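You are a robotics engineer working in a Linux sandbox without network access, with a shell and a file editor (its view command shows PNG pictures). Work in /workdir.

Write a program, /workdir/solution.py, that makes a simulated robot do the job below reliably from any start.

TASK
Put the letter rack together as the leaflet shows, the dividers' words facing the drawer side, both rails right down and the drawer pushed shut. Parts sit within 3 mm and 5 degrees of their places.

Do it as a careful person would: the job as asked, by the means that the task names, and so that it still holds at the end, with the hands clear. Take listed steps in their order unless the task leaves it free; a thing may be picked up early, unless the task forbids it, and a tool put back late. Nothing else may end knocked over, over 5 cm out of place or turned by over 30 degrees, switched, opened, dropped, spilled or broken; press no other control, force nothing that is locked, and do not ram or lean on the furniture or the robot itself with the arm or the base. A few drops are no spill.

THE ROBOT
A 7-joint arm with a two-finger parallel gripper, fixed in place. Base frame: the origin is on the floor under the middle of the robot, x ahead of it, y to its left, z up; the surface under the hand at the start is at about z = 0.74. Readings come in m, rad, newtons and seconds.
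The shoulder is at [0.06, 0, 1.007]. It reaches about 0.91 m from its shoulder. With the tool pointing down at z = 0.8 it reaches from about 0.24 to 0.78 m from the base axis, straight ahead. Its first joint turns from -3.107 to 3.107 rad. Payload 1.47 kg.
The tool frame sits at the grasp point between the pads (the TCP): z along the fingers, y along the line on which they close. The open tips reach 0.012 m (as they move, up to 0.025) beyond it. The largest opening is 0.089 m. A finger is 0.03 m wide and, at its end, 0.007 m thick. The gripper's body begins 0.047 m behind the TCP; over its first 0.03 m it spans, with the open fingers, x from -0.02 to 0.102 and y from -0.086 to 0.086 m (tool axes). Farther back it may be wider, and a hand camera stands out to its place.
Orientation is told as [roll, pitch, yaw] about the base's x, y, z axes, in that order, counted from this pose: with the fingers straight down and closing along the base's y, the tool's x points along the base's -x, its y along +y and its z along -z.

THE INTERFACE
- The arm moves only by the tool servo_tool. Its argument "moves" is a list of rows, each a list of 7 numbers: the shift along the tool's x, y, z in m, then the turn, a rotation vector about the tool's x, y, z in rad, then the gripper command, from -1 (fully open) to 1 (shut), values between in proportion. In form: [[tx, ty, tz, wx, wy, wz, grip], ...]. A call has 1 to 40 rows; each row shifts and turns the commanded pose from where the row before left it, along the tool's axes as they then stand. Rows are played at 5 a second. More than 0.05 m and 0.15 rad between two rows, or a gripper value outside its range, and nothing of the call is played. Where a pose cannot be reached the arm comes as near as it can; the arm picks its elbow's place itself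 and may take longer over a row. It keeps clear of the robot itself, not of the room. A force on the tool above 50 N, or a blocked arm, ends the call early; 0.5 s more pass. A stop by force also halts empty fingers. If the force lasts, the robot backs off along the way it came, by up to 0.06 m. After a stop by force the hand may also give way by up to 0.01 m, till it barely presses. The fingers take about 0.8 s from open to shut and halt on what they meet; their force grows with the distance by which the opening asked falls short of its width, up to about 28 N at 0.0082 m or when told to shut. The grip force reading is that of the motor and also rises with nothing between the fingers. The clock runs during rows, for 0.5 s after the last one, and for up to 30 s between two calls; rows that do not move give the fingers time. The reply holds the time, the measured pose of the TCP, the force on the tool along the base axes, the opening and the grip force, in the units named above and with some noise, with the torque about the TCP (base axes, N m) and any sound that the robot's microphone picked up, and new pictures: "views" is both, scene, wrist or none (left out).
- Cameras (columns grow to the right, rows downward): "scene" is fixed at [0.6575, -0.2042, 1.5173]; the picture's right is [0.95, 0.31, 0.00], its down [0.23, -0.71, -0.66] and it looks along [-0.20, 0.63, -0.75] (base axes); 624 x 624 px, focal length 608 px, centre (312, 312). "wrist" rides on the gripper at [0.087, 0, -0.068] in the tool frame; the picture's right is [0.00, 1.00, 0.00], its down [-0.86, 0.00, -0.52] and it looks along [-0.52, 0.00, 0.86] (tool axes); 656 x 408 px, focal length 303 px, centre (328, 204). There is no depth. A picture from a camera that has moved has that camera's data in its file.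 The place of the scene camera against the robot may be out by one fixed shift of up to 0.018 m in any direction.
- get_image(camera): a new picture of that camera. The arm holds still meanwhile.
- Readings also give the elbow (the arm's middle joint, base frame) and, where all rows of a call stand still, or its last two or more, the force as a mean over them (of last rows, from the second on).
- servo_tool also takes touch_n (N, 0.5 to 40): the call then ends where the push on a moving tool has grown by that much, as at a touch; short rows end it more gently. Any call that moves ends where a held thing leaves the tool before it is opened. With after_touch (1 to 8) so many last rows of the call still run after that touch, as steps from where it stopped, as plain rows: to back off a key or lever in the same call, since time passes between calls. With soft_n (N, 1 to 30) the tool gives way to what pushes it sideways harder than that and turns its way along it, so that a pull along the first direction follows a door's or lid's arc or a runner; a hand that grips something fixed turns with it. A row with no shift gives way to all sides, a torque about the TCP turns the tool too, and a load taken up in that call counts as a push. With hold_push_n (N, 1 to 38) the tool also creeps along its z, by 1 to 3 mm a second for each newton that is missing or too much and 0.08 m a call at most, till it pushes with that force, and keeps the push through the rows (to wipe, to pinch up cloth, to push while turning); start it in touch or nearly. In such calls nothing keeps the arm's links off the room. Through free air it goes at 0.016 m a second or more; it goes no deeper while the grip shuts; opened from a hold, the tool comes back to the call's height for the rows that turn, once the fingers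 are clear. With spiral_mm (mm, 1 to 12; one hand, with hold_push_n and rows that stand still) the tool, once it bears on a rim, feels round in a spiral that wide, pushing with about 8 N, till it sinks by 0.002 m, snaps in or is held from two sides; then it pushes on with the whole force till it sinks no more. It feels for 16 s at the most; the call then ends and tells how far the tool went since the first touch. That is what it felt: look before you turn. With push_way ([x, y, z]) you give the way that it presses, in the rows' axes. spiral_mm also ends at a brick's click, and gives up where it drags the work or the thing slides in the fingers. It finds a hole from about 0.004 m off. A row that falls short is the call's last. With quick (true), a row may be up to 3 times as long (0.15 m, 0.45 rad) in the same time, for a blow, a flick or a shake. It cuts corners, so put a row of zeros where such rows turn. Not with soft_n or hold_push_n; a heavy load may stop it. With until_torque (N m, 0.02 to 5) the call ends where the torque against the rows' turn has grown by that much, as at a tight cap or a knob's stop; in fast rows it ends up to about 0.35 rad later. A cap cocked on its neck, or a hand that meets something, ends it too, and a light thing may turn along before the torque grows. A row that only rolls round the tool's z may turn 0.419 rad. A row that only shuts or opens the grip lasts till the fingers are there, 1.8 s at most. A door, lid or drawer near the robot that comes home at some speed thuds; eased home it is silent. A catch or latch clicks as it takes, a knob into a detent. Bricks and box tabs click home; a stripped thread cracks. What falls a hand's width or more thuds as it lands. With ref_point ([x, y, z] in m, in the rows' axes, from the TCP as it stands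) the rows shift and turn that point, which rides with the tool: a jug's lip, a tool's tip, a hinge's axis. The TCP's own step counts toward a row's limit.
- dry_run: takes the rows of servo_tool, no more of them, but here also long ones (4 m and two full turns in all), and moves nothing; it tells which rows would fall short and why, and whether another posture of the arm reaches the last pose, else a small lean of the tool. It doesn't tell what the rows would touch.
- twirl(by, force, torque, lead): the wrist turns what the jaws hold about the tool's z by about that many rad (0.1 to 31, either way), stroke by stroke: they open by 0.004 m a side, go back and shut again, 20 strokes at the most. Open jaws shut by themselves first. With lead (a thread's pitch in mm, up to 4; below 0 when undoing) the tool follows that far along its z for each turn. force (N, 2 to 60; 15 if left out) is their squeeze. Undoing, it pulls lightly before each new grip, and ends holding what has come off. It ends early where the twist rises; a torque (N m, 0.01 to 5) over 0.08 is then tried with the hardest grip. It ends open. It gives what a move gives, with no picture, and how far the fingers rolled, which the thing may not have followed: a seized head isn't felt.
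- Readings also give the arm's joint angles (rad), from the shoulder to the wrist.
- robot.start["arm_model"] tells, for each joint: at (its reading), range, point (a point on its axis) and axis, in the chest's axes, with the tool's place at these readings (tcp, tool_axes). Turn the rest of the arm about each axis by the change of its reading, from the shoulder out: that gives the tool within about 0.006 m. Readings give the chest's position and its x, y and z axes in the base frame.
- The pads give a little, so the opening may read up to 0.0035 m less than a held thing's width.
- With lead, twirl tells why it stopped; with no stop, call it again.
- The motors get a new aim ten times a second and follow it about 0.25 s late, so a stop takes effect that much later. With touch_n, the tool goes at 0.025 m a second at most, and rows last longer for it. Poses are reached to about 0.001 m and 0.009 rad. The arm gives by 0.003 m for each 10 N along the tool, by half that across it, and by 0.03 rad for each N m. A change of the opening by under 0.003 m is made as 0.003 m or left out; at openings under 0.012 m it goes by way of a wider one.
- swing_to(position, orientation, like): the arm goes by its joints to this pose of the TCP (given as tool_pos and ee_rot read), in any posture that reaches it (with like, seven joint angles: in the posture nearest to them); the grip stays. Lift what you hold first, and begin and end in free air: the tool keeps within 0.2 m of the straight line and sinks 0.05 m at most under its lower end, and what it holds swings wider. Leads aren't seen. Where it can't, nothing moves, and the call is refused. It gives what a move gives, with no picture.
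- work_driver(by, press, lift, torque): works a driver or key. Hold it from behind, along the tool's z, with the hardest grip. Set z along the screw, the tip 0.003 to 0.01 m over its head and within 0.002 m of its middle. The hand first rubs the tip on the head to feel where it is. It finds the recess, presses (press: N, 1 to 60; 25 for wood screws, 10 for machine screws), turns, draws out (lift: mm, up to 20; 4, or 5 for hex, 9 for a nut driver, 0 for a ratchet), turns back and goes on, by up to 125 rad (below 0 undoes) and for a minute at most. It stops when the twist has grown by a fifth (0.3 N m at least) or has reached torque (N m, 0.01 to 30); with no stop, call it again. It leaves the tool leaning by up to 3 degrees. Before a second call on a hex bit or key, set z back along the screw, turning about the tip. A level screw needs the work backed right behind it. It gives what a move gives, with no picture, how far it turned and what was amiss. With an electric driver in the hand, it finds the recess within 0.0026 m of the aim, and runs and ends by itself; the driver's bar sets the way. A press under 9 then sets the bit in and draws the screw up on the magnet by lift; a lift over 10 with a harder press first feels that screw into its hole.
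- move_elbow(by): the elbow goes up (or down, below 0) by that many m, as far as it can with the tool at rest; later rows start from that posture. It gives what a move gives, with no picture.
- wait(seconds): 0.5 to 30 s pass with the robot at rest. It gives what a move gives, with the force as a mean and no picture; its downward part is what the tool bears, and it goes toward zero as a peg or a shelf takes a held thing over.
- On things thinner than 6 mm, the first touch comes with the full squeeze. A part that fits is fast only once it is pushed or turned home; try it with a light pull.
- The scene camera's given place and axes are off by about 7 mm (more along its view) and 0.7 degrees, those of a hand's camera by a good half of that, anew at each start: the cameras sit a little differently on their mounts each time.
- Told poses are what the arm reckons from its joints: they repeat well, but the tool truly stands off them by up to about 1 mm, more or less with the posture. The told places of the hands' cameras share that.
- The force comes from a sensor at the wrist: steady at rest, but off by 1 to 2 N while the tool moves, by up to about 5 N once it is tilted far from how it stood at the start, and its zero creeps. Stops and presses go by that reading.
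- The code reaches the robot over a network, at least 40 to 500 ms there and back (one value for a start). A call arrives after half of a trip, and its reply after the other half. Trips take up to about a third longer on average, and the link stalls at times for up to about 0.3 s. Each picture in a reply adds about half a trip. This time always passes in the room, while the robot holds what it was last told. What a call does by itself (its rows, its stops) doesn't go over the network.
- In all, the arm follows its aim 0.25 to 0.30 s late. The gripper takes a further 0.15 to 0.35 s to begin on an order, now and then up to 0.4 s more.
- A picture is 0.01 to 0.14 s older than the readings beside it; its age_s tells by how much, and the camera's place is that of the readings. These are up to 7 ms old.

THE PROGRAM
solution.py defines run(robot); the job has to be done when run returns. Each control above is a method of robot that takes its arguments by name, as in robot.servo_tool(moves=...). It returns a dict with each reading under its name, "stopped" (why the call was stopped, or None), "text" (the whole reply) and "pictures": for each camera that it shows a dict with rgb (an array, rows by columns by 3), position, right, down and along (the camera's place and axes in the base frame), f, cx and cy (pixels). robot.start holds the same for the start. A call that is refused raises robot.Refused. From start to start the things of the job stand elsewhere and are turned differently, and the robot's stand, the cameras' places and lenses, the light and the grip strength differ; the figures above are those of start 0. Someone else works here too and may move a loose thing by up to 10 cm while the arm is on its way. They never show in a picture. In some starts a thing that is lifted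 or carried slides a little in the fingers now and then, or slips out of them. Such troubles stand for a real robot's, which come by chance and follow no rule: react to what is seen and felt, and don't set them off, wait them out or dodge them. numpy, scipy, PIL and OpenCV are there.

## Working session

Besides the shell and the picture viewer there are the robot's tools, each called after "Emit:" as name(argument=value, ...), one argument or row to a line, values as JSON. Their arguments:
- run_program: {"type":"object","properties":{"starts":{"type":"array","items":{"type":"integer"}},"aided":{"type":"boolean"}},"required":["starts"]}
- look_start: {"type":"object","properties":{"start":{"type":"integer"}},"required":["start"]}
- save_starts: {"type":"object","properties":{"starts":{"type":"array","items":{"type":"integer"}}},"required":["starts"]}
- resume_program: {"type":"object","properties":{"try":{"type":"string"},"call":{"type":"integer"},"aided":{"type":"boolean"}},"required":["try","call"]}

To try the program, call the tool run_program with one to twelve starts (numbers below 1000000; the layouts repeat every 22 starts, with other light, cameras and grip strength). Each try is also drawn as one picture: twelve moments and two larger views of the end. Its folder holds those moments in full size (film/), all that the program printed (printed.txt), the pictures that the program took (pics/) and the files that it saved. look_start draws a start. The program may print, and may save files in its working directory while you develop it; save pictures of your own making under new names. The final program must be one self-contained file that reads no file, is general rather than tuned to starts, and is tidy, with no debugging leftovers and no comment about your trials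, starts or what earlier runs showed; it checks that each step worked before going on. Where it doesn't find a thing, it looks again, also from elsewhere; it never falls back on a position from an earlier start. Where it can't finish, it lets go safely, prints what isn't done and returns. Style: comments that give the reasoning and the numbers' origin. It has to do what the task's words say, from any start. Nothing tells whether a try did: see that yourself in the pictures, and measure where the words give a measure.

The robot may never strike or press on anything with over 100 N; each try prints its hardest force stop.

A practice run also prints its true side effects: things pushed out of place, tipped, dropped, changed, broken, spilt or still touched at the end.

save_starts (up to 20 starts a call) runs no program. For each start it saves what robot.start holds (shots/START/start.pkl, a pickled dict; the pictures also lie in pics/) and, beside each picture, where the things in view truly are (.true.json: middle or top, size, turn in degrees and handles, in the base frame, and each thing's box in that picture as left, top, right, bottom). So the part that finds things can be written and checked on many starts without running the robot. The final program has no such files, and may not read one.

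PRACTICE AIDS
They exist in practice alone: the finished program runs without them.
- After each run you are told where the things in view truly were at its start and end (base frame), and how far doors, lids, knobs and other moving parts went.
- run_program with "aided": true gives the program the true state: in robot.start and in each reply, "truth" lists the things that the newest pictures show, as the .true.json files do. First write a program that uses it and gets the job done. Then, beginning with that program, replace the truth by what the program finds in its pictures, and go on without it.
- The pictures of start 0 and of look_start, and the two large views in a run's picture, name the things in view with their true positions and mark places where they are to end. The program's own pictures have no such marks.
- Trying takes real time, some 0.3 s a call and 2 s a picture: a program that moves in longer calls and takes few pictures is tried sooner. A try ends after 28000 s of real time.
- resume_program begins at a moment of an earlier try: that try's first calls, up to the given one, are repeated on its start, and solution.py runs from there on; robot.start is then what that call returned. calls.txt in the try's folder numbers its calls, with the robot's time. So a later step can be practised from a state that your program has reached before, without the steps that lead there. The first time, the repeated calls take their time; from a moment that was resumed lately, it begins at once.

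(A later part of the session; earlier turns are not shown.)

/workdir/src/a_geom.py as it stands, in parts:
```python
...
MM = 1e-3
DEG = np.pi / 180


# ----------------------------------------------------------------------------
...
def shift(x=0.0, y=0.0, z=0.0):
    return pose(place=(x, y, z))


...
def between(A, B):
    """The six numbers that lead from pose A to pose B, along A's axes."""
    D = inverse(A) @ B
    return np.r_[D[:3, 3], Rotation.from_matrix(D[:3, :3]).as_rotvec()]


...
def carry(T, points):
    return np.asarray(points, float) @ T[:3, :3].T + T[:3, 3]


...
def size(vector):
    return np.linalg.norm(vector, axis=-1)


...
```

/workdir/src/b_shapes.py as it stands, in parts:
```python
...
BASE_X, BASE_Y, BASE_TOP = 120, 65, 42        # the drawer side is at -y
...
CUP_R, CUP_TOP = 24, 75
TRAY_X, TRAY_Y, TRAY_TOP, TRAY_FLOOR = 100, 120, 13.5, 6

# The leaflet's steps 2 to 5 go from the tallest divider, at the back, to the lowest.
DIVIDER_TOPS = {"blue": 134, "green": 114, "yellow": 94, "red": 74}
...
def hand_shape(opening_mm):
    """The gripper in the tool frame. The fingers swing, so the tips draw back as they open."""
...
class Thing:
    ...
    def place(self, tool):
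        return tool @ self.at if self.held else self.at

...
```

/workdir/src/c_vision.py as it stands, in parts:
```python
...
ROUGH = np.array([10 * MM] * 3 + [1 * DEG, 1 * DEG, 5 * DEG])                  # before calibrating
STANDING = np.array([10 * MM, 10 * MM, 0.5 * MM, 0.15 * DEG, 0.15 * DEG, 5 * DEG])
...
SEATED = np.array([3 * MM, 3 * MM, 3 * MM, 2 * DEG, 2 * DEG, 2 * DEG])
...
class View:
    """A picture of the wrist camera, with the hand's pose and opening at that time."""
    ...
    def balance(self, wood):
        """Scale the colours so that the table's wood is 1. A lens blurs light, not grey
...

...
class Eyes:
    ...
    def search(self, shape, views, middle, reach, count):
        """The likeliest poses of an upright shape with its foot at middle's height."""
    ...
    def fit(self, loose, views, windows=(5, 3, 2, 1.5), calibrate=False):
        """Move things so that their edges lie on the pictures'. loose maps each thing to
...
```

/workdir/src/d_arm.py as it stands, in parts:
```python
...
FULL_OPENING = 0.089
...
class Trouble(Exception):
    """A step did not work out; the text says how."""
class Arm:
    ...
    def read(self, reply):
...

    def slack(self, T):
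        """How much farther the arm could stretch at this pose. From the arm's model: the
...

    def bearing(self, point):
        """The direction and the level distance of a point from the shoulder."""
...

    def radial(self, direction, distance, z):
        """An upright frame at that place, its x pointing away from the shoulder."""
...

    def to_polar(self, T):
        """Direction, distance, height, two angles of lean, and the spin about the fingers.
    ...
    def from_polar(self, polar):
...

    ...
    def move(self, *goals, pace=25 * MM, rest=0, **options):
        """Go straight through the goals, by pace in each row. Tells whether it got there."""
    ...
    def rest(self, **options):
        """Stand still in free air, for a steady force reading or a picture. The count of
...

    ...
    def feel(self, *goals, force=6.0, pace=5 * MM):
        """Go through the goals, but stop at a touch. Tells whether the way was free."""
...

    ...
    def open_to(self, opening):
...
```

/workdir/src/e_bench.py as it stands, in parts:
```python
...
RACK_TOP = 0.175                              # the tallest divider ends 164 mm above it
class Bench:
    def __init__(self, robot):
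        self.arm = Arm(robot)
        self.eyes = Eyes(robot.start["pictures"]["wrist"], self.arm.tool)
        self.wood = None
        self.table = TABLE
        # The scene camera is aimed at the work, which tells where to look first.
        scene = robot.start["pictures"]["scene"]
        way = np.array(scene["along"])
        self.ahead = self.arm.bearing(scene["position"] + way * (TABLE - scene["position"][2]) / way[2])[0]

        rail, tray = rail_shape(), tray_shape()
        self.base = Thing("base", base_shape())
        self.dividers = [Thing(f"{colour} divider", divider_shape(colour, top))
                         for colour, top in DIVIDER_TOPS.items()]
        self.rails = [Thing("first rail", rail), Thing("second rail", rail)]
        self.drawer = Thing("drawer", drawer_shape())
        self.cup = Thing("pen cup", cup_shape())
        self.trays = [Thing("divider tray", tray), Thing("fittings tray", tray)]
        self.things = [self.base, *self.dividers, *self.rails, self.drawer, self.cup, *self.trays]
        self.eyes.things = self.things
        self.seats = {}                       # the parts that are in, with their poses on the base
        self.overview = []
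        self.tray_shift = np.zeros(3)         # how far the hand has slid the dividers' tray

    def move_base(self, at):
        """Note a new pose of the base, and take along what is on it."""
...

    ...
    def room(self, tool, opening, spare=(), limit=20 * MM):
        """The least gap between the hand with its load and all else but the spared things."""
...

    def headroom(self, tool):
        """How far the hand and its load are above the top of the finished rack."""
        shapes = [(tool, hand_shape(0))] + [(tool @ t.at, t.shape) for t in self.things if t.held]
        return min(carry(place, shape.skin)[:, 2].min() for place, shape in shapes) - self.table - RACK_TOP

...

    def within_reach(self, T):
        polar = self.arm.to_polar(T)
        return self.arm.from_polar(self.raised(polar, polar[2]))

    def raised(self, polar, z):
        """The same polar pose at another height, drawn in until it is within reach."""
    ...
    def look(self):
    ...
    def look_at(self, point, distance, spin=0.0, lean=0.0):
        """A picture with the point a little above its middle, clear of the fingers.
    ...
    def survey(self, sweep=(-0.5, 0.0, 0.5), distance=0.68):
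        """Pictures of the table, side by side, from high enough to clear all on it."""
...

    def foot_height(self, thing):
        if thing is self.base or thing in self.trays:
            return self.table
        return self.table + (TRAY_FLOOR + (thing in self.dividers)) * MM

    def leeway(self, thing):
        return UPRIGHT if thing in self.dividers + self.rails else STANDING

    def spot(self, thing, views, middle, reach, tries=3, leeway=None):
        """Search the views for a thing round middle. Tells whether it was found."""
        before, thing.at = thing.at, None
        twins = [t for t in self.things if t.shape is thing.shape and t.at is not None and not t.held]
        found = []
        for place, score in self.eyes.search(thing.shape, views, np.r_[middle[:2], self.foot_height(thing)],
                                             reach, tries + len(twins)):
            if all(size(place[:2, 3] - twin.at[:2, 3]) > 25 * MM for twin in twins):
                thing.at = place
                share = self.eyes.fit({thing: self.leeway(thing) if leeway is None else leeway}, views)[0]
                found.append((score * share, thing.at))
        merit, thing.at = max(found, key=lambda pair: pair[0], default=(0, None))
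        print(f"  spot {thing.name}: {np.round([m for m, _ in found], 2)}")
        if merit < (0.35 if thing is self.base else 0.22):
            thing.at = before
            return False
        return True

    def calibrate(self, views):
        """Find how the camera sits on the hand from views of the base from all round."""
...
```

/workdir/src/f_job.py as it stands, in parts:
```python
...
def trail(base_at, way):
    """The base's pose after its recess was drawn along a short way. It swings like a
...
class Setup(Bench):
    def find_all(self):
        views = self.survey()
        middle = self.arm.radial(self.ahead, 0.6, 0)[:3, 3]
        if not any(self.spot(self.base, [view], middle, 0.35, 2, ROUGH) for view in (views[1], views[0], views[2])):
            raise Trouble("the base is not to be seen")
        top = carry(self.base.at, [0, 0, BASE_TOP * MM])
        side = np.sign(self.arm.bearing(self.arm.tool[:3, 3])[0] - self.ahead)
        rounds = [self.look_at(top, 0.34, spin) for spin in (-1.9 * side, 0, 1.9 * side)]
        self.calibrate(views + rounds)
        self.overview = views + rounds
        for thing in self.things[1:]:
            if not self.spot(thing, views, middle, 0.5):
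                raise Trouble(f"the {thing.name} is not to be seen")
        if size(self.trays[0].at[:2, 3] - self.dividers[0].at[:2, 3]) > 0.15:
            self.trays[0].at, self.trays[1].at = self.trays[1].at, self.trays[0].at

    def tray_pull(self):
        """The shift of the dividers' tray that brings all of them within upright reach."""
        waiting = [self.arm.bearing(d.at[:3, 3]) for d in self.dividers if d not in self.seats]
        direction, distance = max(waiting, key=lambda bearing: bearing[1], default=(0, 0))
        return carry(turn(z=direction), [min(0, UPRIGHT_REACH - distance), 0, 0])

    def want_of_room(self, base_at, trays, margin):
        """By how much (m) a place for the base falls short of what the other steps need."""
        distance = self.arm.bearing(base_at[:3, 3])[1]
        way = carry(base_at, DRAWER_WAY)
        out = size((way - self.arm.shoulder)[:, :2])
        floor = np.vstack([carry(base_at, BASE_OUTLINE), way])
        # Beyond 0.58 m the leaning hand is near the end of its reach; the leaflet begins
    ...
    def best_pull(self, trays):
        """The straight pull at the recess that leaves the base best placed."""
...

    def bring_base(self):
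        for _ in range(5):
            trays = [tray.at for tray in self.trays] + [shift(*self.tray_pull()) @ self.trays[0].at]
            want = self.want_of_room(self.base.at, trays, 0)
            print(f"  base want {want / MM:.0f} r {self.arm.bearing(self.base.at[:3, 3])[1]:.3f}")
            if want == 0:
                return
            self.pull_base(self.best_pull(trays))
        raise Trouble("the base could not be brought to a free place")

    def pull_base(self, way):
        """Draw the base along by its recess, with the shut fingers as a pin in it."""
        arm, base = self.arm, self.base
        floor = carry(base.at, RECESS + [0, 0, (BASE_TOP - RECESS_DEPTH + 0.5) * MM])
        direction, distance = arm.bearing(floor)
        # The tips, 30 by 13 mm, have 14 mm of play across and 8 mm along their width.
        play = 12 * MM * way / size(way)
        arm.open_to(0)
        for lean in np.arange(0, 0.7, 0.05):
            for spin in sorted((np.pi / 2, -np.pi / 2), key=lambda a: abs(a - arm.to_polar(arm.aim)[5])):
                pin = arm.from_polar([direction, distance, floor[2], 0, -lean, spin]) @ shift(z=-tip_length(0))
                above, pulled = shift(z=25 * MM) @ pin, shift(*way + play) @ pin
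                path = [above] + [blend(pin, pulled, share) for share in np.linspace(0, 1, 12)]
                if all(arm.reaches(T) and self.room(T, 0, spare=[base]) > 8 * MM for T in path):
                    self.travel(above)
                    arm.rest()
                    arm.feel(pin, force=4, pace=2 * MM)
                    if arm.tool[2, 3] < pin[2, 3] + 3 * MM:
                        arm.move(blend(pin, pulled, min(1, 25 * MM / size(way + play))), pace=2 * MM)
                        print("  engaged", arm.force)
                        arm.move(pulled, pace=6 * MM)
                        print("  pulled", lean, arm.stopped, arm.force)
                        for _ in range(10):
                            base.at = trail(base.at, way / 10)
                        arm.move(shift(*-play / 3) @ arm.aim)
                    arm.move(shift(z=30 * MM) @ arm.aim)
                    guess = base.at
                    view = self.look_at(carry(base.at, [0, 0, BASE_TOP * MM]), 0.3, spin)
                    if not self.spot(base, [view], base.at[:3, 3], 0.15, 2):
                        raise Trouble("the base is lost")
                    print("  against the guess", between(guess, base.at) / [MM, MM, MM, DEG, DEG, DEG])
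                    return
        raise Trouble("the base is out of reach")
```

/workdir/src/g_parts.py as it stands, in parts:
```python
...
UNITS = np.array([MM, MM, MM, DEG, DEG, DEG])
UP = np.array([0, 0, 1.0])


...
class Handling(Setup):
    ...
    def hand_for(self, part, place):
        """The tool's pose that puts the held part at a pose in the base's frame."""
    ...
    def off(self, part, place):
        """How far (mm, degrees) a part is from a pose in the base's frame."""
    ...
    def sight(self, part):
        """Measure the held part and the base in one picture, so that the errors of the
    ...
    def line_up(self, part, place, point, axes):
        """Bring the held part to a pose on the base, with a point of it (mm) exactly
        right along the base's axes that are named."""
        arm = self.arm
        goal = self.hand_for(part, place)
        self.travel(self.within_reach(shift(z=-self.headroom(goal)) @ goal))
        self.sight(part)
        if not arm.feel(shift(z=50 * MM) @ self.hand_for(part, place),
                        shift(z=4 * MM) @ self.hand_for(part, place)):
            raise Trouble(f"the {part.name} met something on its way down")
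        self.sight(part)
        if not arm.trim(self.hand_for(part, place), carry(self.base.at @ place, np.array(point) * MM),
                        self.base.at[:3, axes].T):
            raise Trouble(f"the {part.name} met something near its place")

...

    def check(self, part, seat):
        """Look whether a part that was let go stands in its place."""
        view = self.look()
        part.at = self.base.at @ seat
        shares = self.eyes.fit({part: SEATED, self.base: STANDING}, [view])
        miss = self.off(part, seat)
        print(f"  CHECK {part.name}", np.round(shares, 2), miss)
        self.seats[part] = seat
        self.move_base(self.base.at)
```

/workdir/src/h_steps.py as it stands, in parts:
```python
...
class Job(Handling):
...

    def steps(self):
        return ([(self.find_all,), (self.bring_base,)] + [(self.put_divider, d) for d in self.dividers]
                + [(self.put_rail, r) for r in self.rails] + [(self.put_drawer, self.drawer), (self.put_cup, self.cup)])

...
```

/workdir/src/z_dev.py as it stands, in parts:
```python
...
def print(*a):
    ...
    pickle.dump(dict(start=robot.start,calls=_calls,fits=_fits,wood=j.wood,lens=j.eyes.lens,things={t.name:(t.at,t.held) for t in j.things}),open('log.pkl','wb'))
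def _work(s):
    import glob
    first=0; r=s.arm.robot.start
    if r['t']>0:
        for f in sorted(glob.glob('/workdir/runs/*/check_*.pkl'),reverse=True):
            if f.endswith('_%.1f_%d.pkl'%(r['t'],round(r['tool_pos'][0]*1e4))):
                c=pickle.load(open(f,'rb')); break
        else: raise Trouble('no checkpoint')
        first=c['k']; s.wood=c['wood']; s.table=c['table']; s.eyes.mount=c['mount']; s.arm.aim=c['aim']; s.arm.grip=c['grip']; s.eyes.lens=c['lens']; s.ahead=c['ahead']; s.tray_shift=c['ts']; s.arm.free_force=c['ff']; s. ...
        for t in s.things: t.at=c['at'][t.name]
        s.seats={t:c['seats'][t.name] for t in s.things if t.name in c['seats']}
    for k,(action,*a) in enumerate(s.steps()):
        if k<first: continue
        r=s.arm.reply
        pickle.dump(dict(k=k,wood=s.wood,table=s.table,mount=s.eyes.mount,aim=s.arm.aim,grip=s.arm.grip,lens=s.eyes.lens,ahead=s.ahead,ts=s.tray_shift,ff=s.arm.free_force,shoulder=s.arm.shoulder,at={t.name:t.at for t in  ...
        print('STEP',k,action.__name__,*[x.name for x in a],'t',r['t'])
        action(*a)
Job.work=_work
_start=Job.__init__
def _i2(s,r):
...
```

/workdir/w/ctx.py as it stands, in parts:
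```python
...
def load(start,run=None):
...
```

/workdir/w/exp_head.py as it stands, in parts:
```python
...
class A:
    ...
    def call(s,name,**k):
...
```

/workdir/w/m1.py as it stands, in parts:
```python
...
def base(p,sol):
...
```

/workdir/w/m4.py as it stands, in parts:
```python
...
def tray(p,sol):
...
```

```bash
cd /workdir && cat runs/011_start34/dev.txt | grep -v ' spot '; tail -n +16 runs/011_start26/dev.txt | grep -v ' spot '
```

```text
  0 STEP 0 find_all t 0.0
 12   calibrate 0.95 [-3.6 -2.7 -3.6 -5.  -1.4 -1.7 -1.7] table 0.7391
 12 STEP 1 bring_base t 39.8
 12   base want 263 r 0.669
 12   pull [-159. -193.    0.] cost 122
 17   engaged [2.3 6.9 1.7]
 18   pulled 0.0 None [0. 0. 0.]
 22 Not done: the base is lost
 22 real 86 cpu 29 sim 96
 12 STEP 2 put_divider blue divider t 33.5
 13   room 5.0 [0.003 0.002 1.214] [0.003 0.002 1.214] [0.001 0.    1.525]
 17   inspect blue divider 0.80 [ 0.258  0.105 -0.368  0.112 -0.11  -0.226]
 17   words 0.96 seen 1.00
 19   took blue divider: opening 6.1 [ 0.26 -0.3   0.35]
 22   sight [0.64 0.98] part [-0.459  0.199  0.743 -0.158 -0.059 -0.289] base [-0.772  0.002  0.222  0.008 -0.007  0.023]
 24   sight [0.82 0.9 ] part [-0.012 -0.09   0.124 -0.08  -0.028 -0.061] base [ 0.238 -0.235  0.686 -0.024  0.034 -0.037]
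 25     trim [-1.234]
 26     trim [0.371]
 27     trim [0.638]
 28     trim [-0.298]
 30   in [-0.719  1.599  0.788  0.296 -0.052 -0.125] None [-1.26 -1.13  5.75]
 33   CHECK blue divider [0.8 0.8] [ 3.342  0.671 -1.767  0.092 -1.121 -0.069]
 33 STEP 3 put_divider green divider t 108.3
 33   room 5.0 [-0.005 -0.004  1.146]
 38   inspect yellow divider 0.89 [-0.79  -0.393  0.867 -0.453  0.141 -0.3  ]
 40   took yellow divider: opening 6.1 [ 0.   -0.21  0.29]
 41   tray shifted [ -8.214 -15.823   0.   ] None [ 1.4  2.3 -0.7] [0.23, -0.07, 0.04] 0.0061
 45     divider tray [-2.552 -1.61  -0.088]
 45     green divider [ 1.323  3.17  -0.506]
 45     yellow divider [-4.787  6.665 -1.804]
 45     red divider [ 1.245  2.836 -0.251]
 46   room 4.0 [0.001 0.002 1.237] [0.001 0.002 1.237] [0.004 0.001 1.521]
 50   inspect green divider 0.89 [-0.978 -0.372  0.716  0.09   0.04   0.035]
 50   words 0.71 seen 1.00
 52   took green divider: opening 6.1 [-0.07  0.18  0.17]
 54 Not done: the hand was stopped on its way (stopped in row 9: the held thing left the tool; the commanded pose is now the measured one)
 54 real 132 cpu 30 sim 151
```

```bash
cd /workdir/w && python calls.py 26 51 54; python - <<'EOF'
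import pickle,numpy as np
L=pickle.load(open('/workdir/runs/011_start26/log.pkl','rb'))
print(L['calls'][53][2]['text'][:600]); print(np.round(L['calls'][53][1]['moves'][:10],3))
EOF
```

```text
51 servo 16 t145 [382.6 623.4 861.4] [-0.004 -0.003 -0.812] o24.0 F [-0.3  0.2  0.3] T [-0.03, -0.05, 0.01]  
52 servo 1 t147 [382.7 623.4 861.5] [-0.004 -0.003 -0.812] o6.1 F [-0.1  0.2  0.2] T [-0.04, -0.03, 0.02]  
53 servo 5 t148 [382.9 623.4 879.7] [-0.004 -0.003 -0.812] o6.1 F [-0.3 -0.2 -0.4] T [0.02, -0.04, 0.01]  
54 servo 21 t151 [ 355.7  571.  1054.5] [ 0.    -0.004 -0.812] o0.0 F [ 0.4 -0.2  0.6] T [0.03, 0.07, 0.01]  stopped in row 9: the held thing left the tool; th heard=thud
t: 150.7
tool_pos: [0.3557, 0.571, 1.0545]
ee_rot: [0.0, -0.004, -0.812]
wrist_force: [0.4, -0.2, 0.6]
wrist_torque: [0.03, 0.07, 0.01]
opening: 0.0
finger_force: 18.0
joint angles: [1.117, 0.73, -0.054, 0.742, 0.033, 1.672, -1.25]
elbow: [0.165, 0.2099, 1.19]
joints allow a turn about the tool's z of: [4.538, -1.92]
chest position: [0.0001, 0.0, 1.0069]
chest axes: [[1.0, 0.0, 0.0], [0.0, 1.0, 0.0], [0.0, 0.0, 1.0]]
heard: thud
stopped in row 9: the held thing left the tool; the commanded pose is now the measured one
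[[-0.002 -0.007 -0.021 -0.    -0.    -0.     1.   ]
 [-0.002 -0.007 -0.021 -0.     0.     0.     1.   ]
 [-0.002 -0.007 -0.021  0.    -0.     0.     1.   ]
 [-0.002 -0.007 -0.021 -0.     0.     0.     1.   ]
 [-0.002 -0.007 -0.021  0.    -0.     0.     1.   ]
 [-0.002 -0.007 -0.021 -0.     0.     0.     1.   ]
 [-0.002 -0.007 -0.021  0.    -0.     0.     1.   ]
 [-0.002 -0.007 -0.021 -0.     0.     0.     1.   ]
 [-0.002 -0.007 -0.021  0.    -0.     0.     1.   ]
 [-0.021  0.001 -0.     0.002  0.008  0.003  1.   ]]
```

View /workdir/runs/011_start26/film.png

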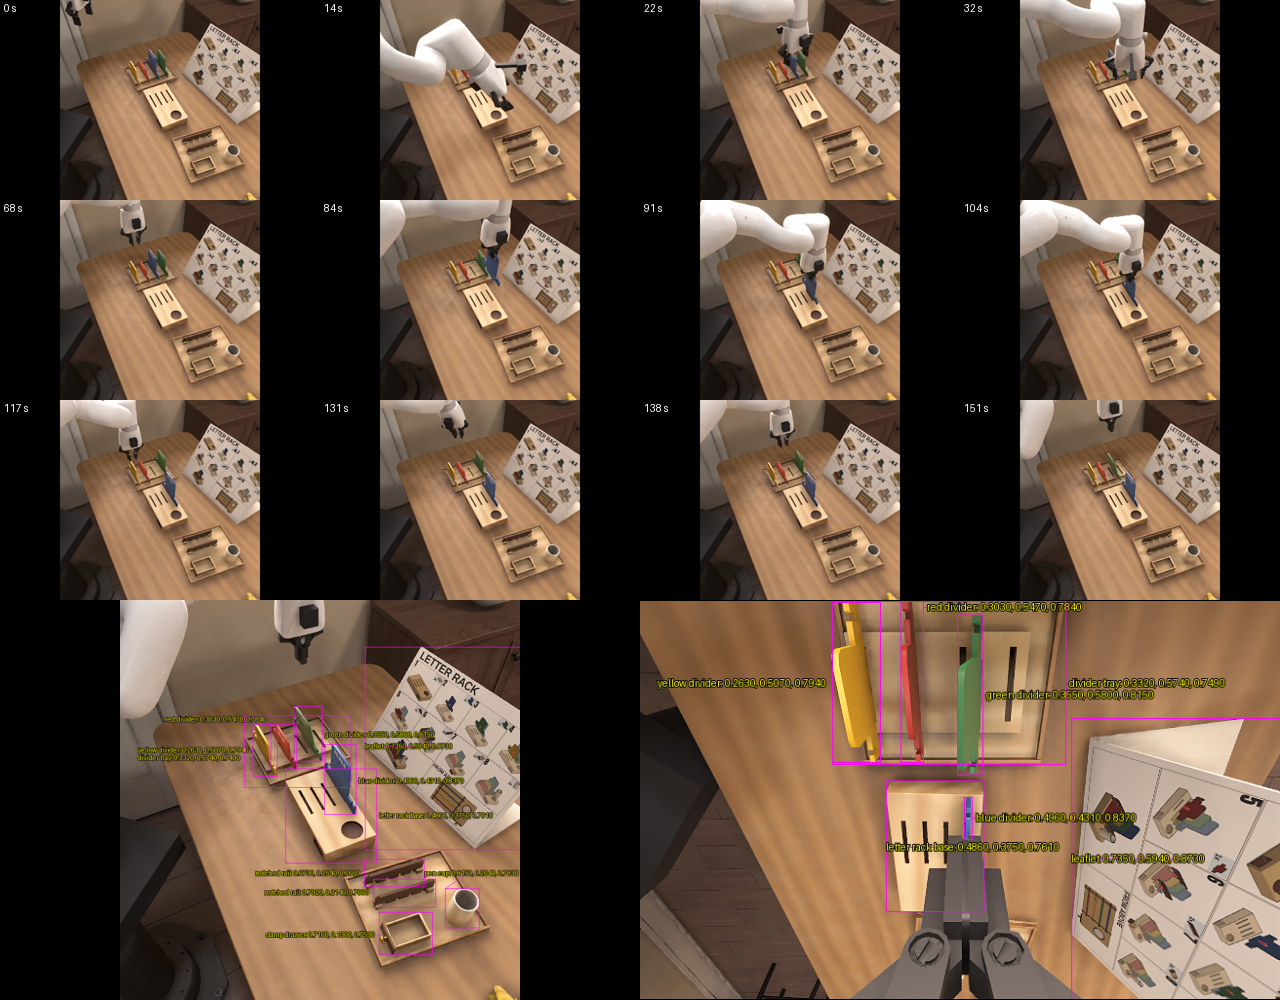

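```bash
cd /workdir
python - <<'EOF'
p='src/e_bench.py'; s=open(p).read()
a=s.index("    def headroom(self"); b=s.index("    def within_reach(self")
s=s[:a]+'''    def lowest(self, tool):
        """The height over the table of the lowest point of the hand and its load."""
        shapes = [(tool, hand_shape(0))] + [(tool @ t.at, t.shape) for t in self.things if t.held]
        return min(carry(place, shape.skin)[:, 2].min() for place, shape in shapes) - self.table

    def routes(self, start, end, levels):
        """Ways between two polar poses: at each level direct, or round a corner."""
        for level in levels:
            up, down = self.raised(start, max(level, start[2])), self.raised(end, max(level, end[2]))
            for turning, drawing in ((0.5, 0.5), (0.7, 0), (1, 0), (0.3, 1), (0, 1)):
                corner = up + (down - up) * [turning, drawing, 1, 0.5, 0.5, drawing]
                stops = [start, up, self.raised(corner, max(up[2], down[2])), down, end]
                path = []
                for a, b in zip(stops, stops[1:]):
                    # Rows of 25 mm or 0.12 rad at most, the arc round the shoulder included.
                    count = int(np.ceil(size((b - a) * [0.7, 1, 1, 0.25, 0.25, 0.22]) / 0.025))
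                    path += [self.arm.from_polar(a + (b - a) * (k + 1) / count) for k in range(count)]
                yield path

    def travel(self, goal):
        """Go to a pose through free air. Things may have been moved unseen, so the empty
        hand goes far only above everything, and a load goes slowly, feeling its way."""
        arm = self.arm
        loaded = any(thing.held for thing in self.things)
        change = between(arm.aim, goal)
        level = min(arm.aim[2, 3], goal[2, 3])
        if not loaded and (size(change[:3]) > 0.13 or size(change[3:]) > 0.5):
            level = max(T[2, 3] + RACK_TOP - self.lowest(T) for T in (arm.aim, goal))
        needed = min(12 * MM, *(self.room(T, arm.opening) - 1 * MM for T in (arm.aim, goal)))
        for path in self.routes(arm.to_polar(arm.aim), arm.to_polar(goal), level + np.arange(0, 0.25, 0.03)):
            if all(arm.slack(T) > 2 * MM and self.room(T, arm.opening) >= needed for T in path):
                if not (arm.feel(*path, pace=35 * MM) if loaded else arm.move(*path, pace=35 * MM)):
                    raise Trouble(f"the hand was stopped on its way ({arm.stopped})")
                return
        raise Trouble("there is no free way for the hand")

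'''+s[b:]
s=s.replace('''    def spot(self, thing, views, middle, reach, tries=3, leeway=None):
        """Search the views for a thing round middle. Tells whether it was found."""''','''    def spot(self, thing, views, middle, reach, tries=3, leeway=None):
        """Search the views for a thing that stands round middle. Tells whether it was found."""''')
s=s.replace('''        for place, score in self.eyes.search(thing.shape, views, np.r_[middle[:2], self.foot_height(thing)],
                                             reach, tries + len(twins)):
''','''        for place, score in self.eyes.search(thing.shape, views, middle, reach, tries + len(twins)):
''')
s=s.replace('''                found.append((score * share, thing.at))
        merit, thing.at = max(found, key=lambda pair: pair[0], default=(0, None))
        print(f"  spot {thing.name}: {np.round([m for m, _ in found], 2)}")
        if merit < (0.35 if thing is self.base else 0.22):
''','''                found.append((score * share, share, thing.at))
        merit, share, thing.at = max(found, key=lambda entry: entry[0], default=(0, 0, None))
        print(f"  spot {thing.name}: {np.round([m for m, *_ in found], 2)} {share:.2f}")
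        if merit < (0.35 if thing is self.base else 0.22) or share < 0.5:
''')
a=s.index("    def foot_height(self"); b=s.index("    def leeway(self")
s=s[:a]+'''    def footings(self, thing):
        """The heights (mm) at which a thing may stand, its usual one first."""
        if thing is self.base or thing in self.trays:
            return [0]
        return [TRAY_FLOOR + (thing in self.dividers), 0, TRAY_BLOCK, BASE_TOP]

'''+s[b:]
open(p,'w').write(s)

p='src/b_shapes.py'; s=open(p).read()
s=s.replace("TRAY_X, TRAY_Y, TRAY_TOP, TRAY_FLOOR = 100, 120, 13.5, 6\n","TRAY_X, TRAY_Y, TRAY_TOP, TRAY_FLOOR = 100, 120, 13.5, 6\nTRAY_BLOCK = 18                               # the top of the block that holds the dividers\n")
open(p,'w').write(s)

p='src/f_job.py'; s=open(p).read()
a=s.index("    def find_all(self"); b=s.index("    def tray_pull(self")
s=s[:a]+'''    def find_all(self):
        """Find the base and all that is not in it yet; the first time, calibrate as well."""
        first = not self.overview
        views = self.survey()
        middle = self.arm.radial(self.ahead, 0.55, self.table)[:3, 3]
        for thing in self.things:
            if not thing.held:
                thing.at = None
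        if not any(self.spot(self.base, [view], middle, 0.35, 2, ROUGH if first else None)
                   for view in (views[1], views[0], views[2])):
            raise Trouble("the base is not to be seen")
        self.move_base(self.base.at)
        if first:
            top = carry(self.base.at, [0, 0, BASE_TOP * MM])
            side = np.sign(self.arm.bearing(self.arm.tool[:3, 3])[0] - self.ahead)
            rounds = [self.look_at(top, 0.34, spin) for spin in (-1.9 * side, 0, 1.9 * side)]
            self.calibrate(views + rounds)
            self.overview = views + rounds
        for thing in self.things:
            if thing.at is None and not any(
                    self.spot(thing, views, np.r_[middle[:2], self.table + height * MM], 0.5)
                    for height in self.footings(thing)):
                raise Trouble(f"the {thing.name} is not to be seen")
        # The dividers' tray is the one on the left.
        self.trays[0].at, self.trays[1].at = sorted(
            (tray.at for tray in self.trays), key=lambda at: -self.arm.bearing(at[:3, 3])[0])

'''+s[b:]
a=s.index("                    arm.rest()\n                    arm.feel(pin"); b=s.index('''        raise Trouble("the base is out of reach")''')
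s=s[:a]+'''                    arm.rest()
                    arm.feel(pin, force=4, pace=2 * MM)
                    if arm.tool[2, 3] < pin[2, 3] + 3 * MM:
                        # The recess is shallow, so the tips are kept pressed on its floor.
                        arm.move(pulled, pace=6 * MM, hold_push_n=6)
                        print("  pulled", lean, arm.stopped, arm.force, (arm.tool - pulled)[:3, 3] / MM)
                        arm.aim = arm.tool
                        for _ in range(10):
                            self.move_base(trail(base.at, way / 10))
                    arm.move(shift(*-play / 3 + 5 * MM * UP) @ arm.aim, shift(z=35 * MM) @ arm.aim)
                    guess = base.at
                    view = self.look_at(carry(base.at, [0, 0, BASE_TOP * MM]), 0.3, spin)
                    if not self.spot(base, [view], base.at[:3, 3], 0.15, 2):
                        raise Trouble("the base did not come along")
                    self.move_base(base.at)
                    print("  against the guess", between(guess, base.at) / [MM, MM, MM, DEG, DEG, DEG])
                    return
'''+s[b:]
open(p,'w').write(s)

p='src/a_geom.py'; s=open(p).read()
s=s.replace("DEG = np.pi / 180\n","DEG = np.pi / 180\nUP = np.array([0, 0, 1.0])\n")
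open(p,'w').write(s)

p='src/g_parts.py'; s=open(p).read()
s=s.replace("UP = np.array([0, 0, 1.0])\n","")
s=s.replace('''        goal = self.hand_for(part, place)
        self.travel(self.within_reach(shift(z=-self.headroom(goal)) @ goal))
        self.sight(part)
        if not arm.feel(shift(z=50 * MM) @ self.hand_for(part, place),
                        shift(z=4 * MM) @ self.hand_for(part, place)):
''','''        self.travel(shift(z=35 * MM) @ self.hand_for(part, place))
        self.sight(part)
        if not arm.feel(shift(z=30 * MM) @ self.hand_for(part, place),
                        shift(z=4 * MM) @ self.hand_for(part, place)):
''')
a=s.index("    def check(self")
s=s[:a]+'''    def check(self, part, seat):
        """Look whether a part that was let go stands in its place."""
        view = self.look()
        part.at = self.base.at @ seat
        shares = self.eyes.fit({part: SEATED / 4, self.base: STANDING}, [view])
        miss = self.off(part, seat)
        print(f"  CHECK {part.name}", np.round(shares, 2), miss)
        self.seats[part] = seat
        self.move_base(self.base.at)
'''
open(p,'w').write(s)

p='src/h_steps.py'; s=open(p).read()
a=s.index("    def steps(self")
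s=s[:a]+'''    def next_step(self):
        """The next thing to do, in the leaflet's order; None when all is in."""
        if not self.sure:
            return self.find_all,
        waiting = [part for part in (*self.dividers, *self.rails, self.drawer, self.cup) if part not in self.seats]
        if not waiting:
            return None
        part = waiting[0]
        if not part.held and self.drawer not in self.seats and self.cramped():
            return self.bring_base,
        put = (self.put_divider if part in self.dividers else self.put_rail if part in self.rails
               else self.put_drawer if part is self.drawer else self.put_cup)
        return put, part

    def back_off(self):
        """After a mishap: note what has left the hand, and draw straight up."""
        arm = self.arm
        self.sure = False
        for part in self.things:
            if part.held and arm.opening < 2 * MM:
                part.held, part.at = False, None
        if not any(part.held for part in self.things):
            arm.open_to(min(arm.opening + 10 * MM, FULL_OPENING))
        arm.move(self.within_reach(shift(z=50 * MM) @ arm.aim), pace=5 * MM)

    def do(self, action, *arguments):
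        action(*arguments)

    def work(self):
        mishaps = 0
        while step := self.next_step():
            try:
                self.do(*step)
            except Trouble as trouble:
                print("TROUBLE", trouble)
                mishaps += 1
                if mishaps > 2:
                    raise
                self.back_off()


def run(robot):
    try:
        Job(robot).work()
    except Trouble as trouble:
        print("Not done:", trouble)
'''
open(p,'w').write(s)

p='src/f_job.py'; s=open(p).read()
a=s.index("    def bring_base(self"); b=s.index("    def pull_base(self")
s=s[:a]+'''    def tray_places(self):
        """Where the trays are, and where the dividers' one is going to be."""
        return [tray.at for tray in self.trays] + [shift(*self.tray_pull()) @ self.trays[0].at]

    def cramped(self):
        # A place that was good enough to begin with is not given up for a small want.
        return self.want_of_room(self.base.at, self.tray_places(), -8 * MM * bool(self.seats)) > 0

    def bring_base(self):
        self.pulls += 1
        if self.pulls > 6:
            raise Trouble("the base could not be brought to a free place")
        self.pull_base(self.best_pull(self.tray_places()))

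'''+s[b:]
s=s.replace('''key=lambda at: -self.arm.bearing(at[:3, 3])[0])
''','''key=lambda at: -self.arm.bearing(at[:3, 3])[0])
        self.sure = True
''')
open(p,'w').write(s)
p='src/e_bench.py'; s=open(p).read()
s=s.replace("        self.overview = []\n","        self.overview = []\n        self.sure = False                     # whether the things' poses can be trusted\n        self.pulls = 0\n")
open(p,'w').write(s)

p='src/z_dev.py'; s=open(p).read()
a=s.index("def _work(s):"); b=s.index("_start=Job.__init__")
s=s[:a]+'''_KEYS='wood table ahead tray_shift sure pulls'.split()
def _do(s,action,*a):
    r=s.arm.reply
    pickle.dump(dict(job={k:getattr(s,k) for k in _KEYS},arm={k:getattr(s.arm,k) for k in('aim','grip','free_force','shoulder')},eyes={k:getattr(s.eyes,k) for k in('mount','lens')},ov=[(v.raw.astype(np.uint8),v.focal,v.centre,v.tool) for v in s.overview],at={t.name:(t.at,t.held) for t in s.things},seats={t.name:v for t,v in s.seats.items()}),open('check_%.1f_%d.pkl'%(r['t'],round(r['tool_pos'][0]*1e4)),'wb'))
    print('STEP',action.__name__,*[x.name for x in a],'t',r['t'])
    action(*a)
Job.do=_do
_w=Job.work
def _work(s):
    import glob
    r=s.arm.robot.start
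    if r['t']>0:
        for f in sorted(glob.glob('/workdir/runs/*/check_*.pkl'),reverse=True):
            if f.endswith('_%.1f_%d.pkl'%(r['t'],round(r['tool_pos'][0]*1e4))):
                c=pickle.load(open(f,'rb')); break
        else: raise Trouble('no checkpoint')
        s.__dict__.update(c['job']); s.arm.__dict__.update(c['arm']); s.eyes.__dict__.update(c['eyes'])
        s.overview=[View(dict(rgb=a,f=f,cx=m[0]+.5,cy=m[1]+.5),T,0.089).balance(s.wood) for a,f,m,T in c['ov']]
        for t in s.things: t.at,t.held=c['at'][t.name]
        s.seats={t:c['seats'][t.name] for t in s.things if t.name in c['seats']}
    _w(s)
Job.work=_work
'''+s[b:]
open(p,'w').write(s)
EOF
python build.py; df -h /workdir | tail -1; du -sh runs
```

```text
/dev/vda        252G  1.9G   80G   3% /
445M	runs
```

Emit:
run_program(
  starts=[34,26,27],
)

```text
start 34: the program ran to its end; ended at 784 s after 256 calls; force stops 1, the hardest at 50 N; side effects: none; picture: runs/012_start34/film.png
truly, at the start (base frame, m): letter rack base middle [0.537, 0.468, 0.761], turned 99.0 degrees; red divider middle [0.255, 0.621, 0.784], turned -52.0 degrees; yellow divider middle [0.211, 0.587, 0.794], turned -52.0 degrees; green divider middle [0.341, 0.689, 0.804], turned -52.0 degrees; blue divider middle [0.298, 0.655, 0.814], turned -52.0 degrees; notched rail middle [0.654, 0.294, 0.766], turned 31.0 degrees; notched rail middle [0.68, 0.252, 0.766], turned 31.0 degrees; pen cup middle [0.791, 0.232, 0.783], turned -59.0 degrees; stamp drawer middle [0.685, 0.167, 0.759], turned -59.0 degrees; fittings tray middle [0.703, 0.242, 0.749], turned -59.0 degrees
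truly, at the end (base frame, m): letter rack base middle [0.381, 0.23, 0.761], turned -153.0 degrees; red divider middle [0.391, 0.287, 0.807], turned -153.0 degrees; yellow divider middle [0.405, 0.26, 0.817], turned -153.0 degrees; green divider middle [0.419, 0.234, 0.827], turned -153.0 degrees; blue divider middle [0.433, 0.207, 0.837], turned -153.0 degrees; notched rail middle [0.474, 0.279, 0.802], turned 117.0 degrees; notched rail middle [0.349, 0.215, 0.802], turned 117.0 degrees; pen cup middle [0.726, 0.213, 0.783], turned -63.0 degrees; fittings tray middle [0.703, 0.242, 0.749], turned -59.0 degrees

start 26: the program ran to its end; ended at 406 s after 109 calls; force stops 0; side effects: rack yellow is still touched; picture: runs/012_start26/film.png
truly, at the start (base frame, m): letter rack base middle [0.486, 0.375, 0.761], turned -48.0 degrees; red divider middle [0.31, 0.559, 0.784], turned -46.0 degrees; yellow divider middle [0.27, 0.522, 0.794], turned -46.0 degrees; green divider middle [0.39, 0.635, 0.804], turned -46.0 degrees; blue divider middle [0.35, 0.597, 0.814], turned -46.0 degrees; notched rail middle [0.673, 0.254, 0.766], turned 37.0 degrees; notched rail middle [0.702, 0.214, 0.766], turned 37.0 degrees; pen cup middle [0.815, 0.204, 0.783], turned -53.0 degrees; stamp drawer middle [0.716, 0.13, 0.759], turned -53.0 degrees; divider tray middle [0.339, 0.587, 0.749], turned -46.0 degrees
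truly, at the end (base frame, m): letter rack base middle [0.486, 0.375, 0.761], turned -48.0 degrees; red divider middle [0.303, 0.547, 0.784], turned -46.0 degrees; yellow divider middle [0.454, 0.389, 0.826], turned -48.0 degrees; green divider middle [0.474, 0.41, 0.827], turned -48.0 degrees; blue divider middle [0.496, 0.431, 0.837], turned -48.0 degrees; notched rail middle [0.673, 0.254, 0.766], turned 37.0 degrees; notched rail middle [0.702, 0.214, 0.766], turned 37.0 degrees; pen cup middle [0.815, 0.204, 0.783], turned -53.0 degrees; stamp drawer middle [0.716, 0.13, 0.759], turned -53.0 degrees; divider tray middle [0.332, 0.574, 0.749], turned -46.0 degrees; leaflet middle [0.735, 0.594, 0.873], turned -39.0 degrees; fittings tray middle [0.726, 0.207, 0.749], turned -53.0 degrees

start 27: the program ran to its end; ended at 122 s after 28 calls; force stops 0; side effects: none; picture: runs/012_start27/film.png
truly, at the start (base frame, m): letter rack base middle [0.473, 0.474, 0.761], turned -73.0 degrees; red divider middle [0.248, 0.636, 0.784], turned -41.0 degrees; yellow divider middle [0.212, 0.595, 0.794], turned -41.0 degrees; green divider middle [0.321, 0.719, 0.804], turned -41.0 degrees; blue divider middle [0.285, 0.677, 0.814], turned -41.0 degrees; notched rail middle [0.652, 0.337, 0.766], turned 32.0 degrees; notched rail middle [0.679, 0.295, 0.766], turned 32.0 degrees; pen cup middle [0.791, 0.277, 0.783], turned -58.0 degrees; stamp drawer middle [0.686, 0.211, 0.759], turned -58.0 degrees; divider tray middle [0.275, 0.666, 0.749], turned -41.0 degrees
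truly, at the end (base frame, m): letter rack base middle [0.473, 0.474, 0.761], turned -73.0 degrees; red divider middle [0.248, 0.636, 0.784], turned -41.0 degrees; yellow divider middle [0.212, 0.595, 0.794], turned -41.0 degrees; green divider middle [0.321, 0.719, 0.804], turned -41.0 degrees; blue divider middle [0.285, 0.677, 0.814], turned -41.0 degrees; notched rail middle [0.652, 0.337, 0.766], turned 32.0 degrees; notched rail middle [0.679, 0.295, 0.766], turned 32.0 degrees; pen cup middle [0.791, 0.277, 0.783], turned -58.0 degrees; stamp drawer middle [0.686, 0.211, 0.759], turned -58.0 degrees; fittings tray middle [0.702, 0.286, 0.749], turned -58.0 degrees; leaflet middle [0.699, 0.653, 0.873], turned -46.0 degrees
```

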